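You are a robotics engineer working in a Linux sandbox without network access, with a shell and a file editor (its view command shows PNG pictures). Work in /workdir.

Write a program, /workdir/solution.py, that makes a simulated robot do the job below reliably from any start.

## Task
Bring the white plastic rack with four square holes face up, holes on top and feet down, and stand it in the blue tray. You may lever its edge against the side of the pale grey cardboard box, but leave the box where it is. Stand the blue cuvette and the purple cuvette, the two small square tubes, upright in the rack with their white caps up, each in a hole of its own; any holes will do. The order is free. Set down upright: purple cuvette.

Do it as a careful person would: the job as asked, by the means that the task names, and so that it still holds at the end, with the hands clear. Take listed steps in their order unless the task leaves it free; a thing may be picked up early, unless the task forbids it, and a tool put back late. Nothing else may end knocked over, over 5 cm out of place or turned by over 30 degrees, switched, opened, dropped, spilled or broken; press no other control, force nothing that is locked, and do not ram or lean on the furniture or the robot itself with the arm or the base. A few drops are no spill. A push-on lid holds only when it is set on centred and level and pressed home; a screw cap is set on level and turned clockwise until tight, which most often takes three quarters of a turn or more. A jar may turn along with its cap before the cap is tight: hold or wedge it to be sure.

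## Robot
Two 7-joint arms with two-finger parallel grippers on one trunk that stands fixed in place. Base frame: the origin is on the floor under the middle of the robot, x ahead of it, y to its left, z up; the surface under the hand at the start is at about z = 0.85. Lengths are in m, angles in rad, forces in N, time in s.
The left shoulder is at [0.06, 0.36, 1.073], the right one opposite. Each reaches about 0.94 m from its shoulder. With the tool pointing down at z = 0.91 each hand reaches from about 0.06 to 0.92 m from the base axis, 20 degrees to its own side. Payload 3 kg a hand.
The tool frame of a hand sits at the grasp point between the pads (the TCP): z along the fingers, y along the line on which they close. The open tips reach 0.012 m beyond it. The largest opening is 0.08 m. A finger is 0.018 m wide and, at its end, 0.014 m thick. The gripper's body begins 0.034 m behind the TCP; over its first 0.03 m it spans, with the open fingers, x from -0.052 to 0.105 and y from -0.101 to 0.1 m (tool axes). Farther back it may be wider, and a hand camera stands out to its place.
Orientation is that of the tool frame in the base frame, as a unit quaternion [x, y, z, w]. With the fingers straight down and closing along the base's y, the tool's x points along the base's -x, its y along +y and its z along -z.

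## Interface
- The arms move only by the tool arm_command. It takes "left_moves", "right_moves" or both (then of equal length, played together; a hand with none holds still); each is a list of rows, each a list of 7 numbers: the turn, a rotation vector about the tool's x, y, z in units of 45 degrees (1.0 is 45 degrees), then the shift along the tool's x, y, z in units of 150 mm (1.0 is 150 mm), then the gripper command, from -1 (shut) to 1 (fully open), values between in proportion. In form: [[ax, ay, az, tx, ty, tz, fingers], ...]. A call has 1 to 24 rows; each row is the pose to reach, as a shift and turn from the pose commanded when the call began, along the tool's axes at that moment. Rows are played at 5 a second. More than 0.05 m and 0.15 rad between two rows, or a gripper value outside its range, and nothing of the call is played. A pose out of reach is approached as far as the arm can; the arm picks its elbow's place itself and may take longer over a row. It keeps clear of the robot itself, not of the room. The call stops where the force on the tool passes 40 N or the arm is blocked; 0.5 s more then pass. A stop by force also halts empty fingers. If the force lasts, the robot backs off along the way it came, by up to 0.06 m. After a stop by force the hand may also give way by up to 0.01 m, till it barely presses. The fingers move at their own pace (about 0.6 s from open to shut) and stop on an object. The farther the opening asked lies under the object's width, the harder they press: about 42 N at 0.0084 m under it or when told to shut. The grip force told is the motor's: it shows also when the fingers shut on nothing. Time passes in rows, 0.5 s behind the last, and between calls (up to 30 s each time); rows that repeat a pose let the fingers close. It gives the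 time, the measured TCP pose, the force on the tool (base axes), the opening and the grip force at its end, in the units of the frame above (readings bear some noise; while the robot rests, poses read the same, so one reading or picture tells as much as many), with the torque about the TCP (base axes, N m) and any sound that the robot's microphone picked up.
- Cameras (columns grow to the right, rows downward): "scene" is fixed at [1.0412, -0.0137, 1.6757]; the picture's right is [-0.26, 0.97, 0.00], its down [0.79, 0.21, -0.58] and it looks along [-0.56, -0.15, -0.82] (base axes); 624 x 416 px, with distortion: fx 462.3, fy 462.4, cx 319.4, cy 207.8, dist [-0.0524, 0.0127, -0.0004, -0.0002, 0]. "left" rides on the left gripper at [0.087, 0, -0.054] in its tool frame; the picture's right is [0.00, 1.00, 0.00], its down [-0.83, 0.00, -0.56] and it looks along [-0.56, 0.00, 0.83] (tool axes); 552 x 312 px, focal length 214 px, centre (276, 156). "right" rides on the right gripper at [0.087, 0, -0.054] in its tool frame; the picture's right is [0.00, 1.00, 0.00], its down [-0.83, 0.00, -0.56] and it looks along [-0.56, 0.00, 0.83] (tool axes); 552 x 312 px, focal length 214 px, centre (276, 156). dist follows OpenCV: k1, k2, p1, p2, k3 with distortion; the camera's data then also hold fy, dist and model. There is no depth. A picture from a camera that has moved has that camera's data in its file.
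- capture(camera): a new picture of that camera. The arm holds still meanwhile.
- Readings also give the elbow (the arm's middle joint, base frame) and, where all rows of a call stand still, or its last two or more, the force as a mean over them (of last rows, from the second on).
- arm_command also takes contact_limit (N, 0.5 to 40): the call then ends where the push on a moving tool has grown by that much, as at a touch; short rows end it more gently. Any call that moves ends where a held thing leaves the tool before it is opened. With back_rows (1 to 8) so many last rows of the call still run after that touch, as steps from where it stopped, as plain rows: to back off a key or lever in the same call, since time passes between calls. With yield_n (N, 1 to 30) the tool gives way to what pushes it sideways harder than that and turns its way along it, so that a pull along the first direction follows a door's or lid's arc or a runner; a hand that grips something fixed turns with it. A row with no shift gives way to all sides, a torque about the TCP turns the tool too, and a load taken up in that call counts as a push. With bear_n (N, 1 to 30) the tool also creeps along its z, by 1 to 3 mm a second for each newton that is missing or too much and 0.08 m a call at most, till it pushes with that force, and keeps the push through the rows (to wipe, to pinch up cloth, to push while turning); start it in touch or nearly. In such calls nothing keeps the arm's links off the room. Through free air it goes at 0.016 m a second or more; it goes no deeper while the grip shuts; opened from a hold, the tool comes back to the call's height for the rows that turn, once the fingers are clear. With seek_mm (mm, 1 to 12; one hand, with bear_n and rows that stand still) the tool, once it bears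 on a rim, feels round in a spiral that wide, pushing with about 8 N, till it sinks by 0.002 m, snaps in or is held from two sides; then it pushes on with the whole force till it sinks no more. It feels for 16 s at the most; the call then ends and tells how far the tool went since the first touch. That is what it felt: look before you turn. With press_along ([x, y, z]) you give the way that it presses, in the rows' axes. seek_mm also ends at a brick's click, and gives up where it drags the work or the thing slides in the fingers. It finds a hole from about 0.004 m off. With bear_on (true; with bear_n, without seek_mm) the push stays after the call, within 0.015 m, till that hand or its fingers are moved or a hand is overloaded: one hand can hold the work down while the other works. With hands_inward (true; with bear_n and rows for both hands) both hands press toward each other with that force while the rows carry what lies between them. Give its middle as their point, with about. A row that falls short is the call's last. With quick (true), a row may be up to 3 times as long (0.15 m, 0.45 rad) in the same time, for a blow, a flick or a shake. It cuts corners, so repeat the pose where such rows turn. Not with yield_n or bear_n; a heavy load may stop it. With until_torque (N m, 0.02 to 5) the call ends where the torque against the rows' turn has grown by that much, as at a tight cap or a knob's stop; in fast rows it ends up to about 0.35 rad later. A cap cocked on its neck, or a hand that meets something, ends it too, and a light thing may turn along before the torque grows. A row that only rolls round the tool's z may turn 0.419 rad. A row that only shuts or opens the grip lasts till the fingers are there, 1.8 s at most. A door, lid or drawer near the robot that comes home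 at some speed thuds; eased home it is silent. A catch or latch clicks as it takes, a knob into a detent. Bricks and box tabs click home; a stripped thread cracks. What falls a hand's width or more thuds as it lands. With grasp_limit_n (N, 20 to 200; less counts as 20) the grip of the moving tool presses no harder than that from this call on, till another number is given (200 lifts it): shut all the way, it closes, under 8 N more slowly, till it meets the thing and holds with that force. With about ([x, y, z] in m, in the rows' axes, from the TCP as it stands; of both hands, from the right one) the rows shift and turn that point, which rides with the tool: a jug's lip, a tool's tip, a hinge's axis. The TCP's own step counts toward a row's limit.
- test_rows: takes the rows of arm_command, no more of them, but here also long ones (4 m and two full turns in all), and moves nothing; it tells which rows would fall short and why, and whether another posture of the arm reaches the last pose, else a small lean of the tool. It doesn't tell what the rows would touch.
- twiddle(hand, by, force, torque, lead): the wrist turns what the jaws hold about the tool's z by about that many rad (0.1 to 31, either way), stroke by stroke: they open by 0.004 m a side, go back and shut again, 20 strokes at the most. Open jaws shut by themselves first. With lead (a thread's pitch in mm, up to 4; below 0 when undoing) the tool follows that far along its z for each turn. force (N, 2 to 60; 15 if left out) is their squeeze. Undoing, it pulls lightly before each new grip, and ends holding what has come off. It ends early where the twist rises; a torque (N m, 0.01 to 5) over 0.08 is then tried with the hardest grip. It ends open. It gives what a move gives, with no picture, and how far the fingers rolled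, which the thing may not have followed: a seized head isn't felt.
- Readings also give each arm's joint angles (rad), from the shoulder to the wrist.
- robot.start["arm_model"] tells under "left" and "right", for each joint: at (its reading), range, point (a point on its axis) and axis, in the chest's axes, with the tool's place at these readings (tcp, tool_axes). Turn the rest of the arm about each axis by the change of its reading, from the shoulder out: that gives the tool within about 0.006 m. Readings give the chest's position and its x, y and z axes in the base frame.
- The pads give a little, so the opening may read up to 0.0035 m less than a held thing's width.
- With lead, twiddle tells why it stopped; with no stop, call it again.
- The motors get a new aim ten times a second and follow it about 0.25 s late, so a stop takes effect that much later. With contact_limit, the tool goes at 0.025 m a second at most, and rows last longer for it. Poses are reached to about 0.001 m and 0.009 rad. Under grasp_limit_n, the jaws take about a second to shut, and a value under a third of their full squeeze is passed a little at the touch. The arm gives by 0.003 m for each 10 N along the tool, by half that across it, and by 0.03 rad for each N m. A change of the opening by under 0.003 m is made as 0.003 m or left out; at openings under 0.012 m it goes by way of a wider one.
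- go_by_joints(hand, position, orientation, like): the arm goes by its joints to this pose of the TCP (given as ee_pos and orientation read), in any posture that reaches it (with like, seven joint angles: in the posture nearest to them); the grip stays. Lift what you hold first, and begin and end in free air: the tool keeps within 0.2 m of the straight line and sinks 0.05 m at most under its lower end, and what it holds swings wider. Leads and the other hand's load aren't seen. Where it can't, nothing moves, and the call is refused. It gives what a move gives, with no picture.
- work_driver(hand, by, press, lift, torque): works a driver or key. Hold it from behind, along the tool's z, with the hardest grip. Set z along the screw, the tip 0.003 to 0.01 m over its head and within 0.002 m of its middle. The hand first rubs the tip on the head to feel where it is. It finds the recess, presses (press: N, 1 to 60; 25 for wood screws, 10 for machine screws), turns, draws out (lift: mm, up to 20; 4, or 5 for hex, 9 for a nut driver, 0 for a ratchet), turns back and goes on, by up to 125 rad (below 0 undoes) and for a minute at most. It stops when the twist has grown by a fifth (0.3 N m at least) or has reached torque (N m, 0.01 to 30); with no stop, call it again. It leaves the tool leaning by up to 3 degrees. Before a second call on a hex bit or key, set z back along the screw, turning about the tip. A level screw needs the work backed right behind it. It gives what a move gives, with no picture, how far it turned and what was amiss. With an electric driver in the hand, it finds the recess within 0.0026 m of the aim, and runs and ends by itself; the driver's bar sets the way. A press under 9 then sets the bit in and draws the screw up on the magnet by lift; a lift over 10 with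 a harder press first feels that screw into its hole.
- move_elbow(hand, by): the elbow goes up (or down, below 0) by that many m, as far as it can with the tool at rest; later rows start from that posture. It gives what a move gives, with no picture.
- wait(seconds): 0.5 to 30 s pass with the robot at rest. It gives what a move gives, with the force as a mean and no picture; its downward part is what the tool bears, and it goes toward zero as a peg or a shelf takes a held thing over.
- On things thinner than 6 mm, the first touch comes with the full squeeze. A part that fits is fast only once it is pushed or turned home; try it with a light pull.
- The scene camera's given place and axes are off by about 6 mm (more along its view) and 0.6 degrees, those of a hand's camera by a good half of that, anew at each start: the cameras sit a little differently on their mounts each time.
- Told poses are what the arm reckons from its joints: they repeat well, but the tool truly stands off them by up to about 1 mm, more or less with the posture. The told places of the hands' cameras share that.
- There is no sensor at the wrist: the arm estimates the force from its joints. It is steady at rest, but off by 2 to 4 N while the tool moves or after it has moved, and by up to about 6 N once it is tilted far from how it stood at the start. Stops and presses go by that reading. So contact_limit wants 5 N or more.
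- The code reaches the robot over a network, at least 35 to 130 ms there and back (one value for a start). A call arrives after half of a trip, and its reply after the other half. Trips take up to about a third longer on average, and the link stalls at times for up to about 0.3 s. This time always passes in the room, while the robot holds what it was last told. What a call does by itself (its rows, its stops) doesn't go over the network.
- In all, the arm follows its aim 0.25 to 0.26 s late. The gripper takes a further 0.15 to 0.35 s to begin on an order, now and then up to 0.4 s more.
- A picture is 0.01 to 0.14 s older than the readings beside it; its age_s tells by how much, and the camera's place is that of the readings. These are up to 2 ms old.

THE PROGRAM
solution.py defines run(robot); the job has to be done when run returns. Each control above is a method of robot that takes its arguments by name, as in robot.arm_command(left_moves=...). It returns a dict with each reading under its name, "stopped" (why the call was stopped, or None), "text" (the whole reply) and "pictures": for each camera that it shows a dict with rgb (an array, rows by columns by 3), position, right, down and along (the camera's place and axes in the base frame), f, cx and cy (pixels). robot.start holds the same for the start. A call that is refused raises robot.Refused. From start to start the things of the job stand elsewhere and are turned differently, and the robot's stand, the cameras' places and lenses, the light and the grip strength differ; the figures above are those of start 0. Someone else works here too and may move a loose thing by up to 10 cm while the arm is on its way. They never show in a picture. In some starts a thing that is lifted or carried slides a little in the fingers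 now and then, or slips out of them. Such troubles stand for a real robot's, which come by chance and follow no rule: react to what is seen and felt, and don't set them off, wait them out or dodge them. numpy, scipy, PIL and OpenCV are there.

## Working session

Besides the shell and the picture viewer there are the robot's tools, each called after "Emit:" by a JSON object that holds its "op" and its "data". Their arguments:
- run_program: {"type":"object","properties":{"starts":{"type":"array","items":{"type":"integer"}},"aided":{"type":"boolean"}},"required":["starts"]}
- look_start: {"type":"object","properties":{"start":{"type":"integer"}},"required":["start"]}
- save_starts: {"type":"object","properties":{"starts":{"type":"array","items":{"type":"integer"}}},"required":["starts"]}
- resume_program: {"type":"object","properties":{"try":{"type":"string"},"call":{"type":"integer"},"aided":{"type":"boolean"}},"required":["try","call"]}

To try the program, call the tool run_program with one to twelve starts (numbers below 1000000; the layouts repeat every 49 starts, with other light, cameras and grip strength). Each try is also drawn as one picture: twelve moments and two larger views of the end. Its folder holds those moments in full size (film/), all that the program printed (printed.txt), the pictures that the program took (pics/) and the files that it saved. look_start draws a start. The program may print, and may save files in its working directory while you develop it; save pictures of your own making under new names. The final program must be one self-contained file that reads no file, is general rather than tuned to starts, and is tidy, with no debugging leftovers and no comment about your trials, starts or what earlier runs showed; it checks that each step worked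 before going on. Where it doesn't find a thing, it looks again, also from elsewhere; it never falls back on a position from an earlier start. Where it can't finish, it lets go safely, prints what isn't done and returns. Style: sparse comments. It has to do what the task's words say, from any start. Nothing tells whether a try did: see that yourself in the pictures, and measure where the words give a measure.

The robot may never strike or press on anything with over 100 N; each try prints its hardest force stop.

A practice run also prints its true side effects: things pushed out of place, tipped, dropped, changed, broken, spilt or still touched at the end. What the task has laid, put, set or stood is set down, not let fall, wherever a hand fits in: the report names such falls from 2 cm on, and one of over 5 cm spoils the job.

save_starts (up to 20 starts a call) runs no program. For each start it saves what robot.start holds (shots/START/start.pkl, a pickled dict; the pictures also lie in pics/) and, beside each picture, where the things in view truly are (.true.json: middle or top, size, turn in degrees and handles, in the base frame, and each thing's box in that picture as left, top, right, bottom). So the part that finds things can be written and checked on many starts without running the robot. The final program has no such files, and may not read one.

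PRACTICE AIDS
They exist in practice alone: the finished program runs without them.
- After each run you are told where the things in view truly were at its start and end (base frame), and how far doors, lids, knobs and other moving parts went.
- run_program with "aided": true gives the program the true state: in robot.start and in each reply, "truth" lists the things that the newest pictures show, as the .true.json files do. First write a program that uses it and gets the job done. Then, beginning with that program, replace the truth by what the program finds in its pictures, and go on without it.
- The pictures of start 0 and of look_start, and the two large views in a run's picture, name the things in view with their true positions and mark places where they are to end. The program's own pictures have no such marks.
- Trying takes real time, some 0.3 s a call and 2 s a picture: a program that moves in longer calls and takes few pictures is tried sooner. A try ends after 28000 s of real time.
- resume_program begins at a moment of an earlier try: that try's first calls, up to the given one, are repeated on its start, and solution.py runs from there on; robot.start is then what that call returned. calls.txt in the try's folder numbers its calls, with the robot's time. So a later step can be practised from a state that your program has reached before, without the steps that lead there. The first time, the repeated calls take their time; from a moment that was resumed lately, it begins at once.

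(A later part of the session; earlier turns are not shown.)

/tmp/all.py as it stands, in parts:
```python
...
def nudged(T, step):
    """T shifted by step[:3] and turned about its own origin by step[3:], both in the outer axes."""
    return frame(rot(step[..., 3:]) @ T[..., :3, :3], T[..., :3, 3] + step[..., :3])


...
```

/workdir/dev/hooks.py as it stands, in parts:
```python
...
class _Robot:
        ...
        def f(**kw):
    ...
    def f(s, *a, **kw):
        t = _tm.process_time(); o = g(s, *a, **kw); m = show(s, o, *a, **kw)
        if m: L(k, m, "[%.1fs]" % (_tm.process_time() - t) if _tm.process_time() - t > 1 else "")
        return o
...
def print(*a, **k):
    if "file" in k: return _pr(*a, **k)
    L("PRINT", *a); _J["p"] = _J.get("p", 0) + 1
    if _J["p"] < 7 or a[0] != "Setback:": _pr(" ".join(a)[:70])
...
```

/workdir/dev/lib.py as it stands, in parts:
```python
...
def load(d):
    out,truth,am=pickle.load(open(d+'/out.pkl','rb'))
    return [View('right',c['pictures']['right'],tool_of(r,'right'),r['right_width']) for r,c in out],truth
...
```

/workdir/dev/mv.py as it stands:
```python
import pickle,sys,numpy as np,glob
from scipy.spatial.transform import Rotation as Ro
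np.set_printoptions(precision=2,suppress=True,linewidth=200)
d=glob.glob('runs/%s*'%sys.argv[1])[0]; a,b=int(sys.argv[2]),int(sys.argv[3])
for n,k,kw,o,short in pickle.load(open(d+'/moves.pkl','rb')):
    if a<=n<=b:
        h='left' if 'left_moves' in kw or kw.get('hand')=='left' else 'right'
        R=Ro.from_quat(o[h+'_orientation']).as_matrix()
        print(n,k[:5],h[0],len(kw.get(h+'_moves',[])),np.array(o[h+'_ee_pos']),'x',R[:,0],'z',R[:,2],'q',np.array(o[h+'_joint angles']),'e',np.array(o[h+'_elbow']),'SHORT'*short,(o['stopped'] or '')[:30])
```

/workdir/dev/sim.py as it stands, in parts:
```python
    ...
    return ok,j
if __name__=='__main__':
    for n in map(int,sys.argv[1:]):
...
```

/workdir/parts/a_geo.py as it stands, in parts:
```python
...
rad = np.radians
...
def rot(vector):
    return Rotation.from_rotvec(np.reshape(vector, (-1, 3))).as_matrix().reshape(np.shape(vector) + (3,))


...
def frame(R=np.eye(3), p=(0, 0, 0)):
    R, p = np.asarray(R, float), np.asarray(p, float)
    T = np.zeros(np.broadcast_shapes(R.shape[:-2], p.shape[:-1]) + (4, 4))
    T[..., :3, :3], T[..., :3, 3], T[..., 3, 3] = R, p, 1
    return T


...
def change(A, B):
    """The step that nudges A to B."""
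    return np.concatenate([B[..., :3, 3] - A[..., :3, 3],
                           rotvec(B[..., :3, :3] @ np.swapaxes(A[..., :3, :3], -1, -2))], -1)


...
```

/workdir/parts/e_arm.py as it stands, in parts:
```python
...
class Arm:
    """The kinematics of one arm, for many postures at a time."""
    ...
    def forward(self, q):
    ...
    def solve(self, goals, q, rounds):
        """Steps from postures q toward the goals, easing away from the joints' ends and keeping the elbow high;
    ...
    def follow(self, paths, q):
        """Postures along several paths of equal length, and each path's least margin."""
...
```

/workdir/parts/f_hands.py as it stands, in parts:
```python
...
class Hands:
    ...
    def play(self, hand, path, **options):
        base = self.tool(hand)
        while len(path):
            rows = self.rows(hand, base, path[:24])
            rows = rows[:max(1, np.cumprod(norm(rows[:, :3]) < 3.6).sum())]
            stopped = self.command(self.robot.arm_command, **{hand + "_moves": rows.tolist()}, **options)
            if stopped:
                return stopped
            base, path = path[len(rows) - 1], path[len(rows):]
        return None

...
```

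```bash
cd /workdir; python3 dev/mv.py 021_start34 40 100
```

```text
40 arm_c r 4 [0.44 0.07 0.87] x [-0.02 -1.    0.  ] z [-0. -0. -1.] q [ 0.22  0.47  0.63  2.11 -0.44  0.69 -0.41] e [ 0.25 -0.27  1.32]  
41 arm_c r 4 [0.44 0.07 0.87] x [-0.02 -1.    0.  ] z [-0. -0. -1.] q [ 0.22  0.47  0.63  2.11 -0.44  0.69 -0.41] e [ 0.25 -0.27  1.32]  
42 arm_c r 5 [0.44 0.07 0.92] x [-0.02 -1.    0.  ] z [-0. -0. -1.] q [ 0.17  0.36  0.7   2.1  -0.33  0.79 -0.48] e [ 0.22 -0.28  1.35]  
45 arm_c r 21 [ 0.46 -0.06  0.94] x [ 0.46  0.86 -0.22] z [-0.1  -0.19 -0.98] q [-0.48  0.35  1.19  2.21 -0.47  1.06 -3.22] e [ 0.22 -0.36  1.36]  
46 arm_c r 4 [ 0.46 -0.09  0.92] x [-0.01  0.97 -0.25] z [ 0.   -0.25 -0.97] q [-0.58  0.39  1.26  2.29 -0.68  1.02 -3.59] e [ 0.22 -0.37  1.36]  
48 arm_c r 1 [ 0.46 -0.09  0.92] x [-0.02  0.97 -0.26] z [ 0.01 -0.26 -0.97] q [-0.6   0.41  1.28  2.29 -0.71  1.04 -3.58] e [ 0.23 -0.38  1.35]  
49 arm_c r 12 [ 0.46 -0.1   0.86] x [-0.02  0.97 -0.26] z [ 0.01 -0.26 -0.97] q [-0.5   0.5   1.12  2.32 -0.85  0.96 -3.5 ] e [ 0.26 -0.38  1.33]  
50 arm_c r 4 [ 0.46 -0.1   0.86] x [-0.02  0.97 -0.26] z [ 0.01 -0.26 -0.97] q [-0.5   0.5   1.12  2.32 -0.85  0.96 -3.5 ] e [ 0.26 -0.38  1.33]  
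51 arm_c r 5 [ 0.46 -0.1   0.9 ] x [-0.02  0.97 -0.26] z [ 0.01 -0.26 -0.97] q [-0.6   0.42  1.24  2.33 -0.75  0.99 -3.57] e [ 0.23 -0.38  1.35]  
54 arm_c r 18 [ 0.49 -0.12  0.96] x [0.61 0.37 0.7 ] z [ 0.6   0.35 -0.71] q [-1.33 -0.18  1.69  2.76 -0.54 -0.49 -2.67] e [ 0.12 -0.28  1.38]  
55 arm_c r 9 [ 0.5  -0.12  0.96] x [0.59 0.3  0.75] z [ 0.67  0.33 -0.67] q [-1.72 -0.11  2.21  2.81 -0.04 -0.57 -3.02] e [ 0.14 -0.29  1.38] SHORT 
56 arm_c r 7 [ 0.5  -0.12  0.96] x [0.6  0.3  0.75] z [ 0.67  0.32 -0.67] q [-1.7  -0.11  2.21  2.81 -0.01 -0.56 -3.03] e [ 0.14 -0.29  1.38] SHORT 
57 arm_c r 7 [ 0.5  -0.12  0.96] x [0.6  0.29 0.75] z [ 0.68  0.31 -0.67] q [-1.69 -0.11  2.21  2.81  0.01 -0.56 -3.04] e [ 0.14 -0.29  1.38] SHORT 
59 arm_c r 23 [ 0.47 -0.15  0.98] x [-0.13 -0.96  0.25] z [-0.04 -0.25 -0.97] q [-1.07 -1.14  1.44  2.3   0.9   1.36 -1.6 ] e [-0.   -0.07  1.22]  
60 move_ r 0 [ 0.47 -0.15  0.97] x [-0.13 -0.96  0.25] z [-0.04 -0.25 -0.97] q [-1.04 -0.91  1.47  2.32  0.72  1.22 -1.48] e [ 0.01 -0.11  1.27]  
61 arm_c r 10 [ 0.45 -0.16  0.98] x [-0.88 -0.47 -0.01] z [ 0.    0.01 -1.  ] q [-0.97 -1.    1.34  2.46  1.04  1.27 -0.77] e [-0.02 -0.1   1.26]  
64 arm_c r 11 [ 0.51 -0.2   0.98] x [-0.04 -1.    0.01] z [-0.   -0.01 -1.  ] q [-1.17 -0.74  1.44  2.35  0.84  1.1  -1.79] e [ 0.06 -0.14  1.31]  
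67 arm_c r 11 [ 0.57 -0.17  0.98] x [ 0.85 -0.53  0.  ] z [ 0.  0. -1.] q [-1.45 -0.51  1.73  2.16  0.62  0.99 -2.65] e [ 0.12 -0.18  1.34]  
70 arm_c r 13 [ 0.54 -0.15  0.94] x [ 0.28 -0.16  0.95] z [ 0.82 -0.47 -0.32] q [-1.   -1.48  1.89  2.52  0.78  0.14 -2.11] e [-0.05 -0.05  1.07]  stopped in row 13 (right hand)
71 arm_c r 2 [ 0.54 -0.15  0.96] x [ 0.28 -0.16  0.95] z [ 0.82 -0.47 -0.33] q [-0.98 -1.45  1.83  2.54  0.75  0.16 -2.13] e [-0.05 -0.05  1.09]  
73 move_ r 0 [ 0.54 -0.16  0.96] x [ 0.28 -0.16  0.94] z [ 0.82 -0.47 -0.33] q [-1.08 -0.85  1.66  2.48 -1.19  0.35 -0.7 ] e [ 0.02 -0.11  1.28]  
74 arm_c r 23 [ 0.49 -0.16  0.98] x [-0.8  -0.54  0.26] z [-0.22 -0.14 -0.97] q [-1.31 -0.28  1.72  2.23  0.24  1.15 -0.34] e [ 0.11 -0.24  1.37]  
75 arm_c r 6 [ 0.48 -0.16  0.98] x [-1.   -0.06 -0.01] z [ 0.01  0.   -1.  ] q [-0.84 -0.43  1.27  2.45  0.53  0.89  0.  ] e [ 0.05 -0.23  1.37]  
78 arm_c r 11 [ 0.51 -0.22  0.98] x [-0.46 -0.89 -0.  ] z [-0.  0. -1.] q [-0.78 -0.19  1.08  2.43  0.24  0.82 -0.96] e [ 0.1  -0.29  1.39]  
81 arm_c r 11 [ 0.58 -0.21  0.98] x [ 0.55 -0.84  0.  ] z [-0. -0. -1.] q [-0.8   0.2   1.1   2.2  -0.24  0.87 -1.7 ] e [ 0.18 -0.38  1.38]  
84 arm_c r 19 [ 0.52 -0.12  0.99] x [-0.13 -0.24  0.96] z [-0.48 -0.84 -0.27] q [ 0.28  0.92  0.61  1.21 -0.75  2.46 -0.23] e [ 0.33 -0.23  1.21]  
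85 move_ r 0 [ 0.52 -0.12  0.99] x [-0.13 -0.24  0.96] z [-0.48 -0.84 -0.27] q [ 0.4   0.86  0.41  1.23 -0.66  2.39 -0.3 ] e [ 0.31 -0.22  1.22]  
86 arm_c r 3 [ 0.52 -0.12  0.93] x [-0.12 -0.23  0.97] z [-0.49 -0.83 -0.26] q [ 0.41  0.95  0.39  1.22 -0.65  2.32 -0.26] e [ 0.32 -0.21  1.2 ]  
87 move_ r 0 [ 0.53 -0.12  0.93] x [-0.12 -0.23  0.97] z [-0.49 -0.83 -0.26] q [ 0.41  0.95  0.39  1.22 -0.65  2.32 -0.26] e [ 0.32 -0.21  1.2 ]  
89 arm_c r 3 [ 0.53 -0.12  0.92] x [-0.12 -0.23  0.97] z [-0.49 -0.83 -0.26] q [ 0.41  0.97  0.38  1.21 -0.65  2.31 -0.26] e [ 0.33 -0.21  1.19]  
91 arm_c r 24 [ 0.53 -0.12  0.9 ] x [-0.12 -0.23  0.97] z [-0.49 -0.83 -0.26] q [ 0.42  1.01  0.37  1.2  -0.64  2.28 -0.24] e [ 0.33 -0.21  1.18]  stopped in row 24 (right hand)
92 arm_c r 4 [ 0.53 -0.12  0.9 ] x [-0.12 -0.23  0.97] z [-0.49 -0.83 -0.26] q [ 0.42  1.01  0.37  1.2  -0.64  2.28 -0.24] e [ 0.33 -0.21  1.18]  
93 arm_c r 4 [ 0.53 -0.12  0.9 ] x [-0.12 -0.23  0.97] z [-0.49 -0.83 -0.26] q [ 0.42  1.01  0.37  1.2  -0.64  2.28 -0.24] e [ 0.33 -0.21  1.18]  
94 arm_c r 5 [ 0.55 -0.08  0.91] x [-0.13 -0.23  0.96] z [-0.49 -0.83 -0.27] q [ 0.59  1.27  0.29  0.65 -0.73  2.5  -0.43] e [ 0.32 -0.16  1.09]  
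97 move_ r 0 [ 0.55 -0.08  0.91] x [-0.12 -0.23  0.96] z [-0.49 -0.83 -0.26] q [ 0.67  1.25  0.08  0.67 -0.58  2.45 -0.49] e [ 0.31 -0.15  1.09]  
98 arm_c r 15 [ 0.53 -0.12  1.01] x [-0.94  0.13  0.31] z [-0.31  0.04 -0.95] q [ 0.43  0.16 -0.01  2.    0.18  1.26  0.48] e [ 0.18 -0.31  1.37]  
99 arm_c r 6 [ 0.52 -0.13  0.94] x [-0.87  0.5  -0.  ] z [ 0.  0. -1.] q [ 0.46  0.09  0.    2.33 -0.    0.72  0.98] e [ 0.16 -0.31  1.38]  
```

```bash
cd /workdir; cat > dev/ctl.py <<'E'
import pickle,glob,sys,numpy as np
exec(''.join(open('parts/'+f).read() for f in ('a_geo.py','b_shapes.py','e_arm.py')))
np.set_printoptions(precision=2,suppress=True,linewidth=200)
def data():
    out=[]
    for d in sorted(glob.glob('runs/0[2-9]*/moves.pkl')):
        try: model=pickle.load(open(d.replace('moves','dump'),'rb'))[1]
        except Exception: continue
        prev=None
        chest=frame(p=(0,0,1.073))
        arms={h:Arm(model[h],chest) for h in ('left','right')}
        for n,k,kw,o,short in pickle.load(open(d,'rb')):
            if prev is not None and k=='arm_command' and not o['stopped'] and not short:
                h='left' if 'left_moves' in kw else 'right'
                rows=np.array(kw[h+'_moves'])
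                q0=np.array(prev[h+'_joint angles']); q1=np.array(o[h+'_joint angles'])
                if np.abs(q1-q0).max()>0.15:
                    T0=arms[h].forward(q0[None])[0][0]
                    path=T0@frame(rot(rows[:,:3]*rad(45)),rows[:,3:6]*0.15)
                    out.append((d,n,h,arms[h],q0,q1,path))
            prev=o
    return out
if __name__=='__main__':
    D=data(); pickle.dump([(d,n,h,a.__dict__,q0,q1,p) for d,n,h,a,q0,q1,p in D],open('/tmp/ctl.pkl','wb')); print(len(D))
    def sim(arm,q,path,W,null=None,rounds=3):
        q=q.copy()
        for g in path:
            for r in range(rounds):
                tool,pts,ax=arm.forward(q[None])
                miss=change(tool,g[None])[0]
                J=np.concatenate([np.cross(ax[0],tool[0,:3,3]-pts[0]),ax[0]],1).T
                e=null(q,pts[0],ax[0]) if null and r==0 else np.zeros(7)
                G=W[:,None]*J.T
                q=q+e+G@np.linalg.solve(J@G+1e-5*np.eye(6),miss-J@e)
                q=np.clip(q,*arm.limits.T)
        return q
    def report(name,f):
        E=[];EZ=[]
        for d,n,h,a,q0,q1,p in D:
            q=f(a,q0,p); E.append(np.abs(q-q1).max()); EZ.append(a.forward(q[None])[1][0,3,2]-a.forward(q1[None])[1][0,3,2])
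        print(name,np.percentile(E,[50,75,90,97,100]),np.percentile(np.abs(EZ)*100,[50,75,90,97,100]))
        return np.array(E)
    report('minnorm',lambda a,q,p:sim(a,q,p,np.ones(7)))
    report('mine',lambda a,q,p:a.follow(p[None],q)[0][0,-1])
E
OMP_NUM_THREADS=1 timeout 500 python3 dev/ctl.py
```

```text
491
minnorm [0.01 0.03 0.09 0.42 3.03] [ 0.06  0.17  0.65  2.13 13.5 ]
mine [0.02 0.04 0.14 0.34 2.81] [ 0.07  0.27  1.44  4.72 14.12]
```

```bash
cd /workdir; cat > dev/ctl2.py <<'E'
src=open('dev/ctl.py').read()
exec(src.split("    report('minnorm'")[0].replace("if __name__=='__main__':","if 1:"))
for d,n,h,a,q0,q1,p in D:
    q=sim(a,q0,p,np.ones(7))
    if np.abs(q-q1).max()>0.12: print(d[9:-10],n,len(p),'q0',q0,'q1',q1,'real-pred',q1-q)
E
OMP_NUM_THREADS=1 timeout 500 python3 dev/ctl2.py
```

```text
491
start0 46 15 q0 [ 0.3   0.75  0.26  1.34 -0.03  1.29  0.62] q1 [ 1.72  0.64 -1.14  2.08  0.25  1.04  2.  ] real-pred [ 0.81  0.34 -0.88  0.    0.56 -0.01 -0.08]
start0 197 4 q0 [-0.15  0.27  0.57  2.16 -0.38  1.03 -3.54] q1 [-0.72  0.58  1.25  2.16 -0.92  1.21 -3.64] real-pred [-0.46  0.31  0.52 -0.04 -0.33  0.22  0.01]
start0 205 14 q0 [-0.78  0.64  1.27  2.2  -1.01  1.21 -3.64] q1 [-1.36  0.84  1.62  2.45 -1.11  0.78 -2.85] real-pred [ 0.02  0.2   0.   -0.03 -0.18  0.15  0.09]
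start1 23 8 q0 [ 0.03  0.01  0.21  2.43 -0.    0.7  -0.1 ] q1 [-0.74  0.39  0.99  2.21 -2.1   0.42  2.02] real-pred [-0.93  0.15  0.98  0.07  0.07  0.24 -0.06]
start10 111 19 q0 [-0.54 -0.1   0.91  2.27  0.11  0.71 -0.04] q1 [-1.69 -0.59  1.97  2.19  0.17  0.85  1.76] real-pred [-1.3  -0.92  1.23  0.05  0.91 -0.21 -0.32]
start10 163 17 q0 [-1.85 -0.26  2.36  2.06  0.23  0.91 -1.74] q1 [-2.41  0.99  2.52  2.3  -0.52  1.7   0.29] real-pred [ 0.2   0.12 -0.08 -0.   -0.11  0.08  0.14]
start12 46 15 q0 [0.35 0.37 0.26 1.95 0.01 1.07 0.39] q1 [ 1.53  0.29 -1.02  2.29  0.03  0.82  2.06] real-pred [ 0.96  0.13 -0.96  0.01  0.32 -0.03 -0.02]
start12 48 12 q0 [ 1.53  0.29 -1.02  2.29  0.03  0.82  2.06] q1 [ 1.58  0.53 -1.06  2.31  0.35  0.73  1.84] real-pred [ 0.16  0.11 -0.15 -0.01  0.19  0.04 -0.14]
start12 173 8 q0 [ 2.24 -0.17 -1.78  2.42 -1.22  1.2  -0.75] q1 [ 2.11 -0.04 -1.73  2.64 -1.96  0.91 -0.53] real-pred [ 0.23 -0.18 -0.22  0.01 -0.03  0.16 -0.06]
start12 182 5 q0 [ 2.26 -0.33 -1.89  2.64 -2.1   1.16 -0.55] q1 [ 1.9  -0.22 -1.41  2.74 -1.93  1.13 -0.55] real-pred [ 0.02 -0.15 -0.03  0.01 -0.05  0.13 -0.04]
start3 23 9 q0 [-0.01  0.01  0.26  2.43 -0.01  0.7  -0.09] q1 [-0.69  0.36  0.93  2.2  -2.09  0.39  2.03] real-pred [-0.63  0.12  0.66  0.05  0.04  0.16 -0.04]
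start3 134 14 q0 [-0.81  0.59  1.27  2.23 -1.02  1.26 -3.6 ] q1 [-1.44  0.72  1.67  2.47 -0.94  0.79 -2.95] real-pred [ 0.03  0.12 -0.01 -0.02 -0.12  0.08  0.08]
start3 179 20 q0 [-1.95 -0.47  2.39  1.81  0.37  1.01 -2.21] q1 [-2.4   0.99  2.51  2.3  -0.52  1.7   0.29] real-pred [ 0.19  0.11 -0.08 -0.01 -0.11  0.07  0.13]
start34 54 18 q0 [-0.6   0.42  1.24  2.33 -0.75  0.99 -3.57] q1 [-1.33 -0.18  1.69  2.76 -0.54 -0.49 -2.67] real-pred [ 0.21 -0.12 -0.28 -0.03 -0.3  -0.03  0.3 ]
start34 59 23 q0 [-1.69 -0.11  2.21  2.81  0.01 -0.56 -3.04] q1 [-1.07 -1.14  1.44  2.3   0.9   1.36 -1.6 ] real-pred [ 1.55 -0.8  -1.42  0.51 -1.97  1.94  2.05]
start34 130 20 q0 [ 0.49  0.15  0.24  2.13 -0.05  0.86 -1.41] q1 [-0.87  0.37  1.38  2.37 -0.84  1.14 -3.64] real-pred [-1.07  0.3   1.1  -0.03 -0.33  0.2   0.  ]
start45 23 10 q0 [-0.04  0.01  0.28  2.43 -0.01  0.71 -0.09] q1 [-0.59  0.33  0.83  2.19 -2.09  0.38  2.07] real-pred [-0.69  0.09  0.73  0.04  0.03  0.16 -0.01]
start45 49 14 q0 [ 0.39  0.69  0.17  1.5  -0.36  0.73 -2.48] q1 [-0.02  0.41  0.73  2.04 -0.64  1.2  -3.65] real-pred [-0.19  0.06  0.21 -0.01 -0.09  0.05  0.  ]
start45 59 19 q0 [-0.08  0.39  0.74  2.1  -0.68  1.14 -3.64] q1 [-0.52  0.18  1.03  2.24 -0.17  0.87 -2.57] real-pred [-0.26  0.05  0.27 -0.   -0.08  0.    0.06]
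start45 130 9 q0 [ 0.44  0.86  0.21  1.02 -0.17  1.28  1.26] q1 [ 1.49  0.36 -1.06  2.27 -0.1   0.87  2.06] real-pred [ 0.88  0.17 -0.9   0.02  0.36 -0.08 -0.02]
start45 133 11 q0 [ 1.51  0.38 -1.08  2.27 -0.09  0.87  2.05] q1 [ 1.54  0.61 -1.12  2.32  0.22  0.75  1.83] real-pred [ 0.14  0.13 -0.13 -0.01  0.23  0.02 -0.16]
start45 141 13 q0 [ 1.93  0.5  -1.59  2.25  0.19  1.03  1.79] q1 [ 2.52  0.39 -2.18  2.57  0.43  0.85 -0.04] real-pred [-0.22  0.08  0.22 -0.01  0.14  0.04 -0.11]
start45 144 9 q0 [ 2.52  0.39 -2.18  2.57  0.43  0.85 -0.04] q1 [ 2.4   0.27 -2.22  2.51  0.3   0.83 -1.14] real-pred [-0.18  0.04  0.17 -0.01  0.08  0.02 -0.06]
start45 157 10 q0 [ 2.31 -0.03 -2.14  2.3  -0.04  0.82 -1.95] q1 [ 2.84 -0.93 -2.03  1.66 -1.35  0.95 -1.93] real-pred [-0.02 -0.14  0.18 -0.02 -0.17  0.13  0.04]
start45 162 7 q0 [ 2.84 -0.93 -2.03  1.66 -1.35  0.95 -1.93] q1 [ 2.76 -0.88 -2.04  2.   -2.33  0.98 -1.15] real-pred [-0.11 -0.14  0.15  0.02 -0.07  0.1  -0.09]
start45 171 10 q0 [ 2.86 -0.88 -2.15  1.81 -2.22  0.85 -1.23] q1 [ 2.53 -0.66 -1.82  2.33 -2.19  1.07 -0.99] real-pred [-0.1  -0.16  0.12  0.02 -0.06  0.12 -0.08]
start45 350 4 q0 [-0.36  0.27  0.7   2.18 -0.48  1.09 -3.57] q1 [-0.87  0.64  1.34  2.2  -1.05  1.32 -3.64] real-pred [-0.41  0.37  0.49 -0.04 -0.33  0.28  0.01]
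start45 360 14 q0 [-1.57  0.68  1.67  2.52 -1.01  0.62 -2.85] q1 [-1.43 -0.05  1.8   2.63 -1.96  0.83 -0.49] real-pred [ 0.2  -0.03 -0.2  -0.    0.   -0.02  0.02]
start5 48 12 q0 [0.43 0.77 0.11 1.28 0.09 1.3  0.65] q1 [ 1.56  0.39 -0.98  2.19  0.14  0.89  2.06] real-pred [ 0.71  0.16 -0.73 -0.    0.35 -0.   -0.02]
start5 50 12 q0 [ 1.56  0.39 -0.98  2.19  0.14  0.89  2.06] q1 [ 1.63  0.61 -1.05  2.22  0.43  0.81  1.85] real-pred [ 0.16  0.13 -0.16 -0.01  0.2   0.04 -0.14]
start5 69 23 q0 [ 1.34  0.37 -1.21  2.68  2.2   1.39  0.47] q1 [ 1.29  0.59 -1.    1.8   0.33  1.61 -0.4 ] real-pred [ 0.11  0.09 -0.15 -0.01  0.09  0.03 -0.08]
start8 23 8 q0 [-0.22 -0.01  0.36  2.46  0.01  0.7  -0.21] q1 [ 1.27  0.64 -1.25  2.41 -0.66 -0.53  1.13] real-pred [-0.54  1.89  0.31  0.03  1.64 -1.44 -0.36]
start8 32 23 q0 [ 1.07  0.62 -1.08  2.27 -0.68 -0.46  1.1 ] q1 [-0.    0.32  0.31  1.67  0.18  1.1  -1.33] real-pred [ 0.11 -0.01 -0.13 -0.01  0.05  0.01 -0.02]
start8 46 15 q0 [ 0.2   0.51  0.33  1.83 -0.53  0.68 -2.05] q1 [-0.35  0.39  0.98  2.16 -0.75  1.17 -3.64] real-pred [-0.22  0.09  0.24 -0.01 -0.12  0.06  0.01]
start8 139 8 q0 [-0.9   0.16  1.37  2.42 -1.23  1.19 -0.75] q1 [-1.01  0.02  1.38  2.64 -1.96  0.89 -0.53] real-pred [ 0.27  0.11 -0.26  0.01 -0.02  0.09 -0.05]
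start8 148 5 q0 [-0.86  0.31  1.23  2.65 -2.1   1.15 -0.53] q1 [-0.89 -0.16  1.39  2.72 -1.84  0.81 -0.43] real-pred [ 0.09  0.13 -0.09  0.01 -0.03  0.12 -0.03]
start81 48 16 q0 [ 0.36  0.9   0.23  1.16 -0.4   0.91 -2.38] q1 [-0.35  0.41  1.12  1.99 -0.69  1.39 -3.65] real-pred [-0.39  0.17  0.46 -0.02 -0.19  0.11  0.  ]
start81 57 17 q0 [-0.32  0.51  1.01  2.1  -0.82  1.22 -3.57] q1 [-0.96  0.11  1.38  2.59 -0.43  0.   -2.92] real-pred [-0.03  0.04 -0.04 -0.02 -0.41  0.02  0.32]
start81 58 10 q0 [-0.96  0.11  1.38  2.59 -0.43  0.   -2.92] q1 [-0.67  0.35  1.29  2.53 -2.29  0.98 -0.67] real-pred [-2.33 -0.34  2.12 -0.05 -3.03  1.55  2.11]
start81 107 10 q0 [ 0.67  1.   -0.26  0.77  0.23  1.39  1.14] q1 [ 1.49  0.36 -1.06  2.28 -0.11  0.87  2.08] real-pred [ 0.28  0.11 -0.28  0.01  0.17 -0.03 -0.  ]
start81 110 11 q0 [ 1.51  0.36 -1.08  2.28 -0.1   0.87  2.04] q1 [ 1.54  0.6  -1.12  2.33  0.21  0.73  1.82] real-pred [ 0.15  0.13 -0.13 -0.    0.23  0.01 -0.17]
```

```bash
cd /workdir; cat > dev/ctl3.py <<'E'
src=open('dev/ctl.py').read()
exec(src.split("    report('minnorm'")[0].replace("if __name__=='__main__':","if 1:"))
def sim2(arm,q,path,rounds,damp,wrot,lock,subs=1):
    q=q.copy(); low,high=arm.limits.T; S=np.array([1,1,1,wrot,wrot,wrot])
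    prev=arm.forward(q[None])[0][0]
    for G0 in path:
      for s in range(subs):
        g=nudged(prev,change(prev,G0)*(s+1)/subs)
        for r in range(rounds):
            tool,pts,ax=arm.forward(q[None])
            miss=change(tool,g[None])[0]*S
            J=np.concatenate([np.cross(ax[0],tool[0,:3,3]-pts[0]),wrot*ax[0]],1).T
            W=np.ones(7)
            for _ in range(2 if lock else 1):
                G=W[:,None]*J.T
                st=G@np.linalg.solve(J@G+damp*np.eye(6),miss)
                W=np.where(((q<=low+1e-3)&(st<0))|((q>=high-1e-3)&(st>0)),0,W)
            q=np.clip(q+st,low,high)
      prev=G0
    return q
for args in [(3,1e-5,1,True),(3,2e-4,0.3,True),(2,2e-4,0.3,True),(3,2e-3,0.3,True),(3,2e-4,0.3,True,2),(10,1e-4,1,False)]:
    E=report(str(args),lambda a,q,p:sim2(a,q,p,*args))
for d,n,h,a,q0,q1,p in D:
    q=sim2(a,q0,p,3,2e-4,0.3,True)
    if np.abs(q-q1).max()>0.15: print(d[9:-10],n,len(p),'q0',q0,'q1',q1,'real-pred',q1-q)
E
OMP_NUM_THREADS=1 timeout 550 python3 dev/ctl3.py
```

```text
491
(3, 1e-05, 1, True) [0.01 0.03 0.06 0.18 2.63] [ 0.06  0.16  0.46  1.3  13.55]
(3, 0.0002, 0.3, True) [0.01 0.03 0.06 0.19 2.7 ] [ 0.06  0.15  0.44  1.19 13.28]
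(2, 0.0002, 0.3, True) [0.01 0.03 0.06 0.18 2.71] [ 0.06  0.15  0.44  1.3  12.98]
(3, 0.002, 0.3, True) [0.01 0.03 0.07 0.2  2.72] [ 0.07  0.17  0.44  1.61 12.55]
(3, 0.0002, 0.3, True, 2) [0.01 0.02 0.05 0.16 2.69] [ 0.06  0.14  0.35  1.12 13.42]
(10, 0.0001, 1, False) [0.01 0.03 0.08 0.24 3.  ] [0.06 0.17 0.59 1.91 8.67]
start1 23 8 q0 [ 0.03  0.01  0.21  2.43 -0.    0.7  -0.1 ] q1 [-0.74  0.39  0.99  2.21 -2.1   0.42  2.02] real-pred [-0.31  0.12  0.34  0.03 -0.05  0.13 -0.06]
start10 111 19 q0 [-0.54 -0.1   0.91  2.27  0.11  0.71 -0.04] q1 [-1.69 -0.59  1.97  2.19  0.17  0.85  1.76] real-pred [-2.7  -0.91  2.68  0.    0.44 -0.02 -0.31]
start10 163 17 q0 [-1.85 -0.26  2.36  2.06  0.23  0.91 -1.74] q1 [-2.41  0.99  2.52  2.3  -0.52  1.7   0.29] real-pred [ 0.2   0.12 -0.08 -0.   -0.11  0.08  0.14]
start12 48 12 q0 [ 1.53  0.29 -1.02  2.29  0.03  0.82  2.06] q1 [ 1.58  0.53 -1.06  2.31  0.35  0.73  1.84] real-pred [ 0.16  0.11 -0.15 -0.01  0.2   0.04 -0.14]
start12 173 8 q0 [ 2.24 -0.17 -1.78  2.42 -1.22  1.2  -0.75] q1 [ 2.11 -0.04 -1.73  2.64 -1.96  0.91 -0.53] real-pred [ 0.21 -0.11 -0.2   0.   -0.02  0.1  -0.04]
start12 182 5 q0 [ 2.26 -0.33 -1.89  2.64 -2.1   1.16 -0.55] q1 [ 1.9  -0.22 -1.41  2.74 -1.93  1.13 -0.55] real-pred [-0.01 -0.19 -0.01  0.02 -0.06  0.15 -0.06]
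start3 23 9 q0 [-0.01  0.01  0.26  2.43 -0.01  0.7  -0.09] q1 [-0.69  0.36  0.93  2.2  -2.09  0.39  2.03] real-pred [-0.2   0.07  0.21  0.02 -0.02  0.07 -0.04]
start3 179 20 q0 [-1.95 -0.47  2.39  1.81  0.37  1.01 -2.21] q1 [-2.4   0.99  2.51  2.3  -0.52  1.7   0.29] real-pred [ 0.19  0.11 -0.09 -0.01 -0.11  0.07  0.13]
start34 54 18 q0 [-0.6   0.42  1.24  2.33 -0.75  0.99 -3.57] q1 [-1.33 -0.18  1.69  2.76 -0.54 -0.49 -2.67] real-pred [ 0.05 -0.06 -0.09 -0.02 -0.16 -0.02  0.16]
start45 23 10 q0 [-0.04  0.01  0.28  2.43 -0.01  0.71 -0.09] q1 [-0.59  0.33  0.83  2.19 -2.09  0.38  2.07] real-pred [-0.22  0.06  0.23  0.02 -0.05  0.07 -0.01]
start45 133 11 q0 [ 1.51  0.38 -1.08  2.27 -0.09  0.87  2.05] q1 [ 1.54  0.61 -1.12  2.32  0.22  0.75  1.83] real-pred [ 0.14  0.13 -0.13 -0.01  0.23  0.02 -0.16]
start45 141 13 q0 [ 1.93  0.5  -1.59  2.25  0.19  1.03  1.79] q1 [ 2.52  0.39 -2.18  2.57  0.43  0.85 -0.04] real-pred [-0.21  0.08  0.22 -0.01  0.14  0.04 -0.11]
start45 144 9 q0 [ 2.52  0.39 -2.18  2.57  0.43  0.85 -0.04] q1 [ 2.4   0.27 -2.22  2.51  0.3   0.83 -1.14] real-pred [-0.18  0.04  0.17 -0.01  0.08  0.02 -0.06]
start45 171 10 q0 [ 2.86 -0.88 -2.15  1.81 -2.22  0.85 -1.23] q1 [ 2.53 -0.66 -1.82  2.33 -2.19  1.07 -0.99] real-pred [-0.1  -0.16  0.12  0.02 -0.06  0.12 -0.08]
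start5 50 12 q0 [ 1.56  0.39 -0.98  2.19  0.14  0.89  2.06] q1 [ 1.63  0.61 -1.05  2.22  0.43  0.81  1.85] real-pred [ 0.16  0.13 -0.16 -0.01  0.2   0.04 -0.14]
start8 23 8 q0 [-0.22 -0.01  0.36  2.46  0.01  0.7  -0.21] q1 [ 1.27  0.64 -1.25  2.41 -0.66 -0.53  1.13] real-pred [-0.03 -0.08  0.07  0.03  0.11  0.04 -0.16]
start8 139 8 q0 [-0.9   0.16  1.37  2.42 -1.23  1.19 -0.75] q1 [-1.01  0.02  1.38  2.64 -1.96  0.89 -0.53] real-pred [ 0.22  0.07 -0.22 -0.   -0.01  0.06 -0.03]
start81 57 17 q0 [-0.32  0.51  1.01  2.1  -0.82  1.22 -3.57] q1 [-0.96  0.11  1.38  2.59 -0.43  0.   -2.92] real-pred [ 0.01  0.03 -0.05 -0.02 -0.25  0.01  0.2 ]
start81 58 10 q0 [-0.96  0.11  1.38  2.59 -0.43  0.   -2.92] q1 [-0.67  0.35  1.29  2.53 -2.29  0.98 -0.67] real-pred [-2.58 -0.6   2.43 -0.11 -2.65  1.55  1.59]
start81 110 11 q0 [ 1.51  0.36 -1.08  2.28 -0.1   0.87  2.04] q1 [ 1.54  0.6  -1.12  2.33  0.21  0.73  1.82] real-pred [ 0.15  0.13 -0.13 -0.    0.23  0.01 -0.17]
```

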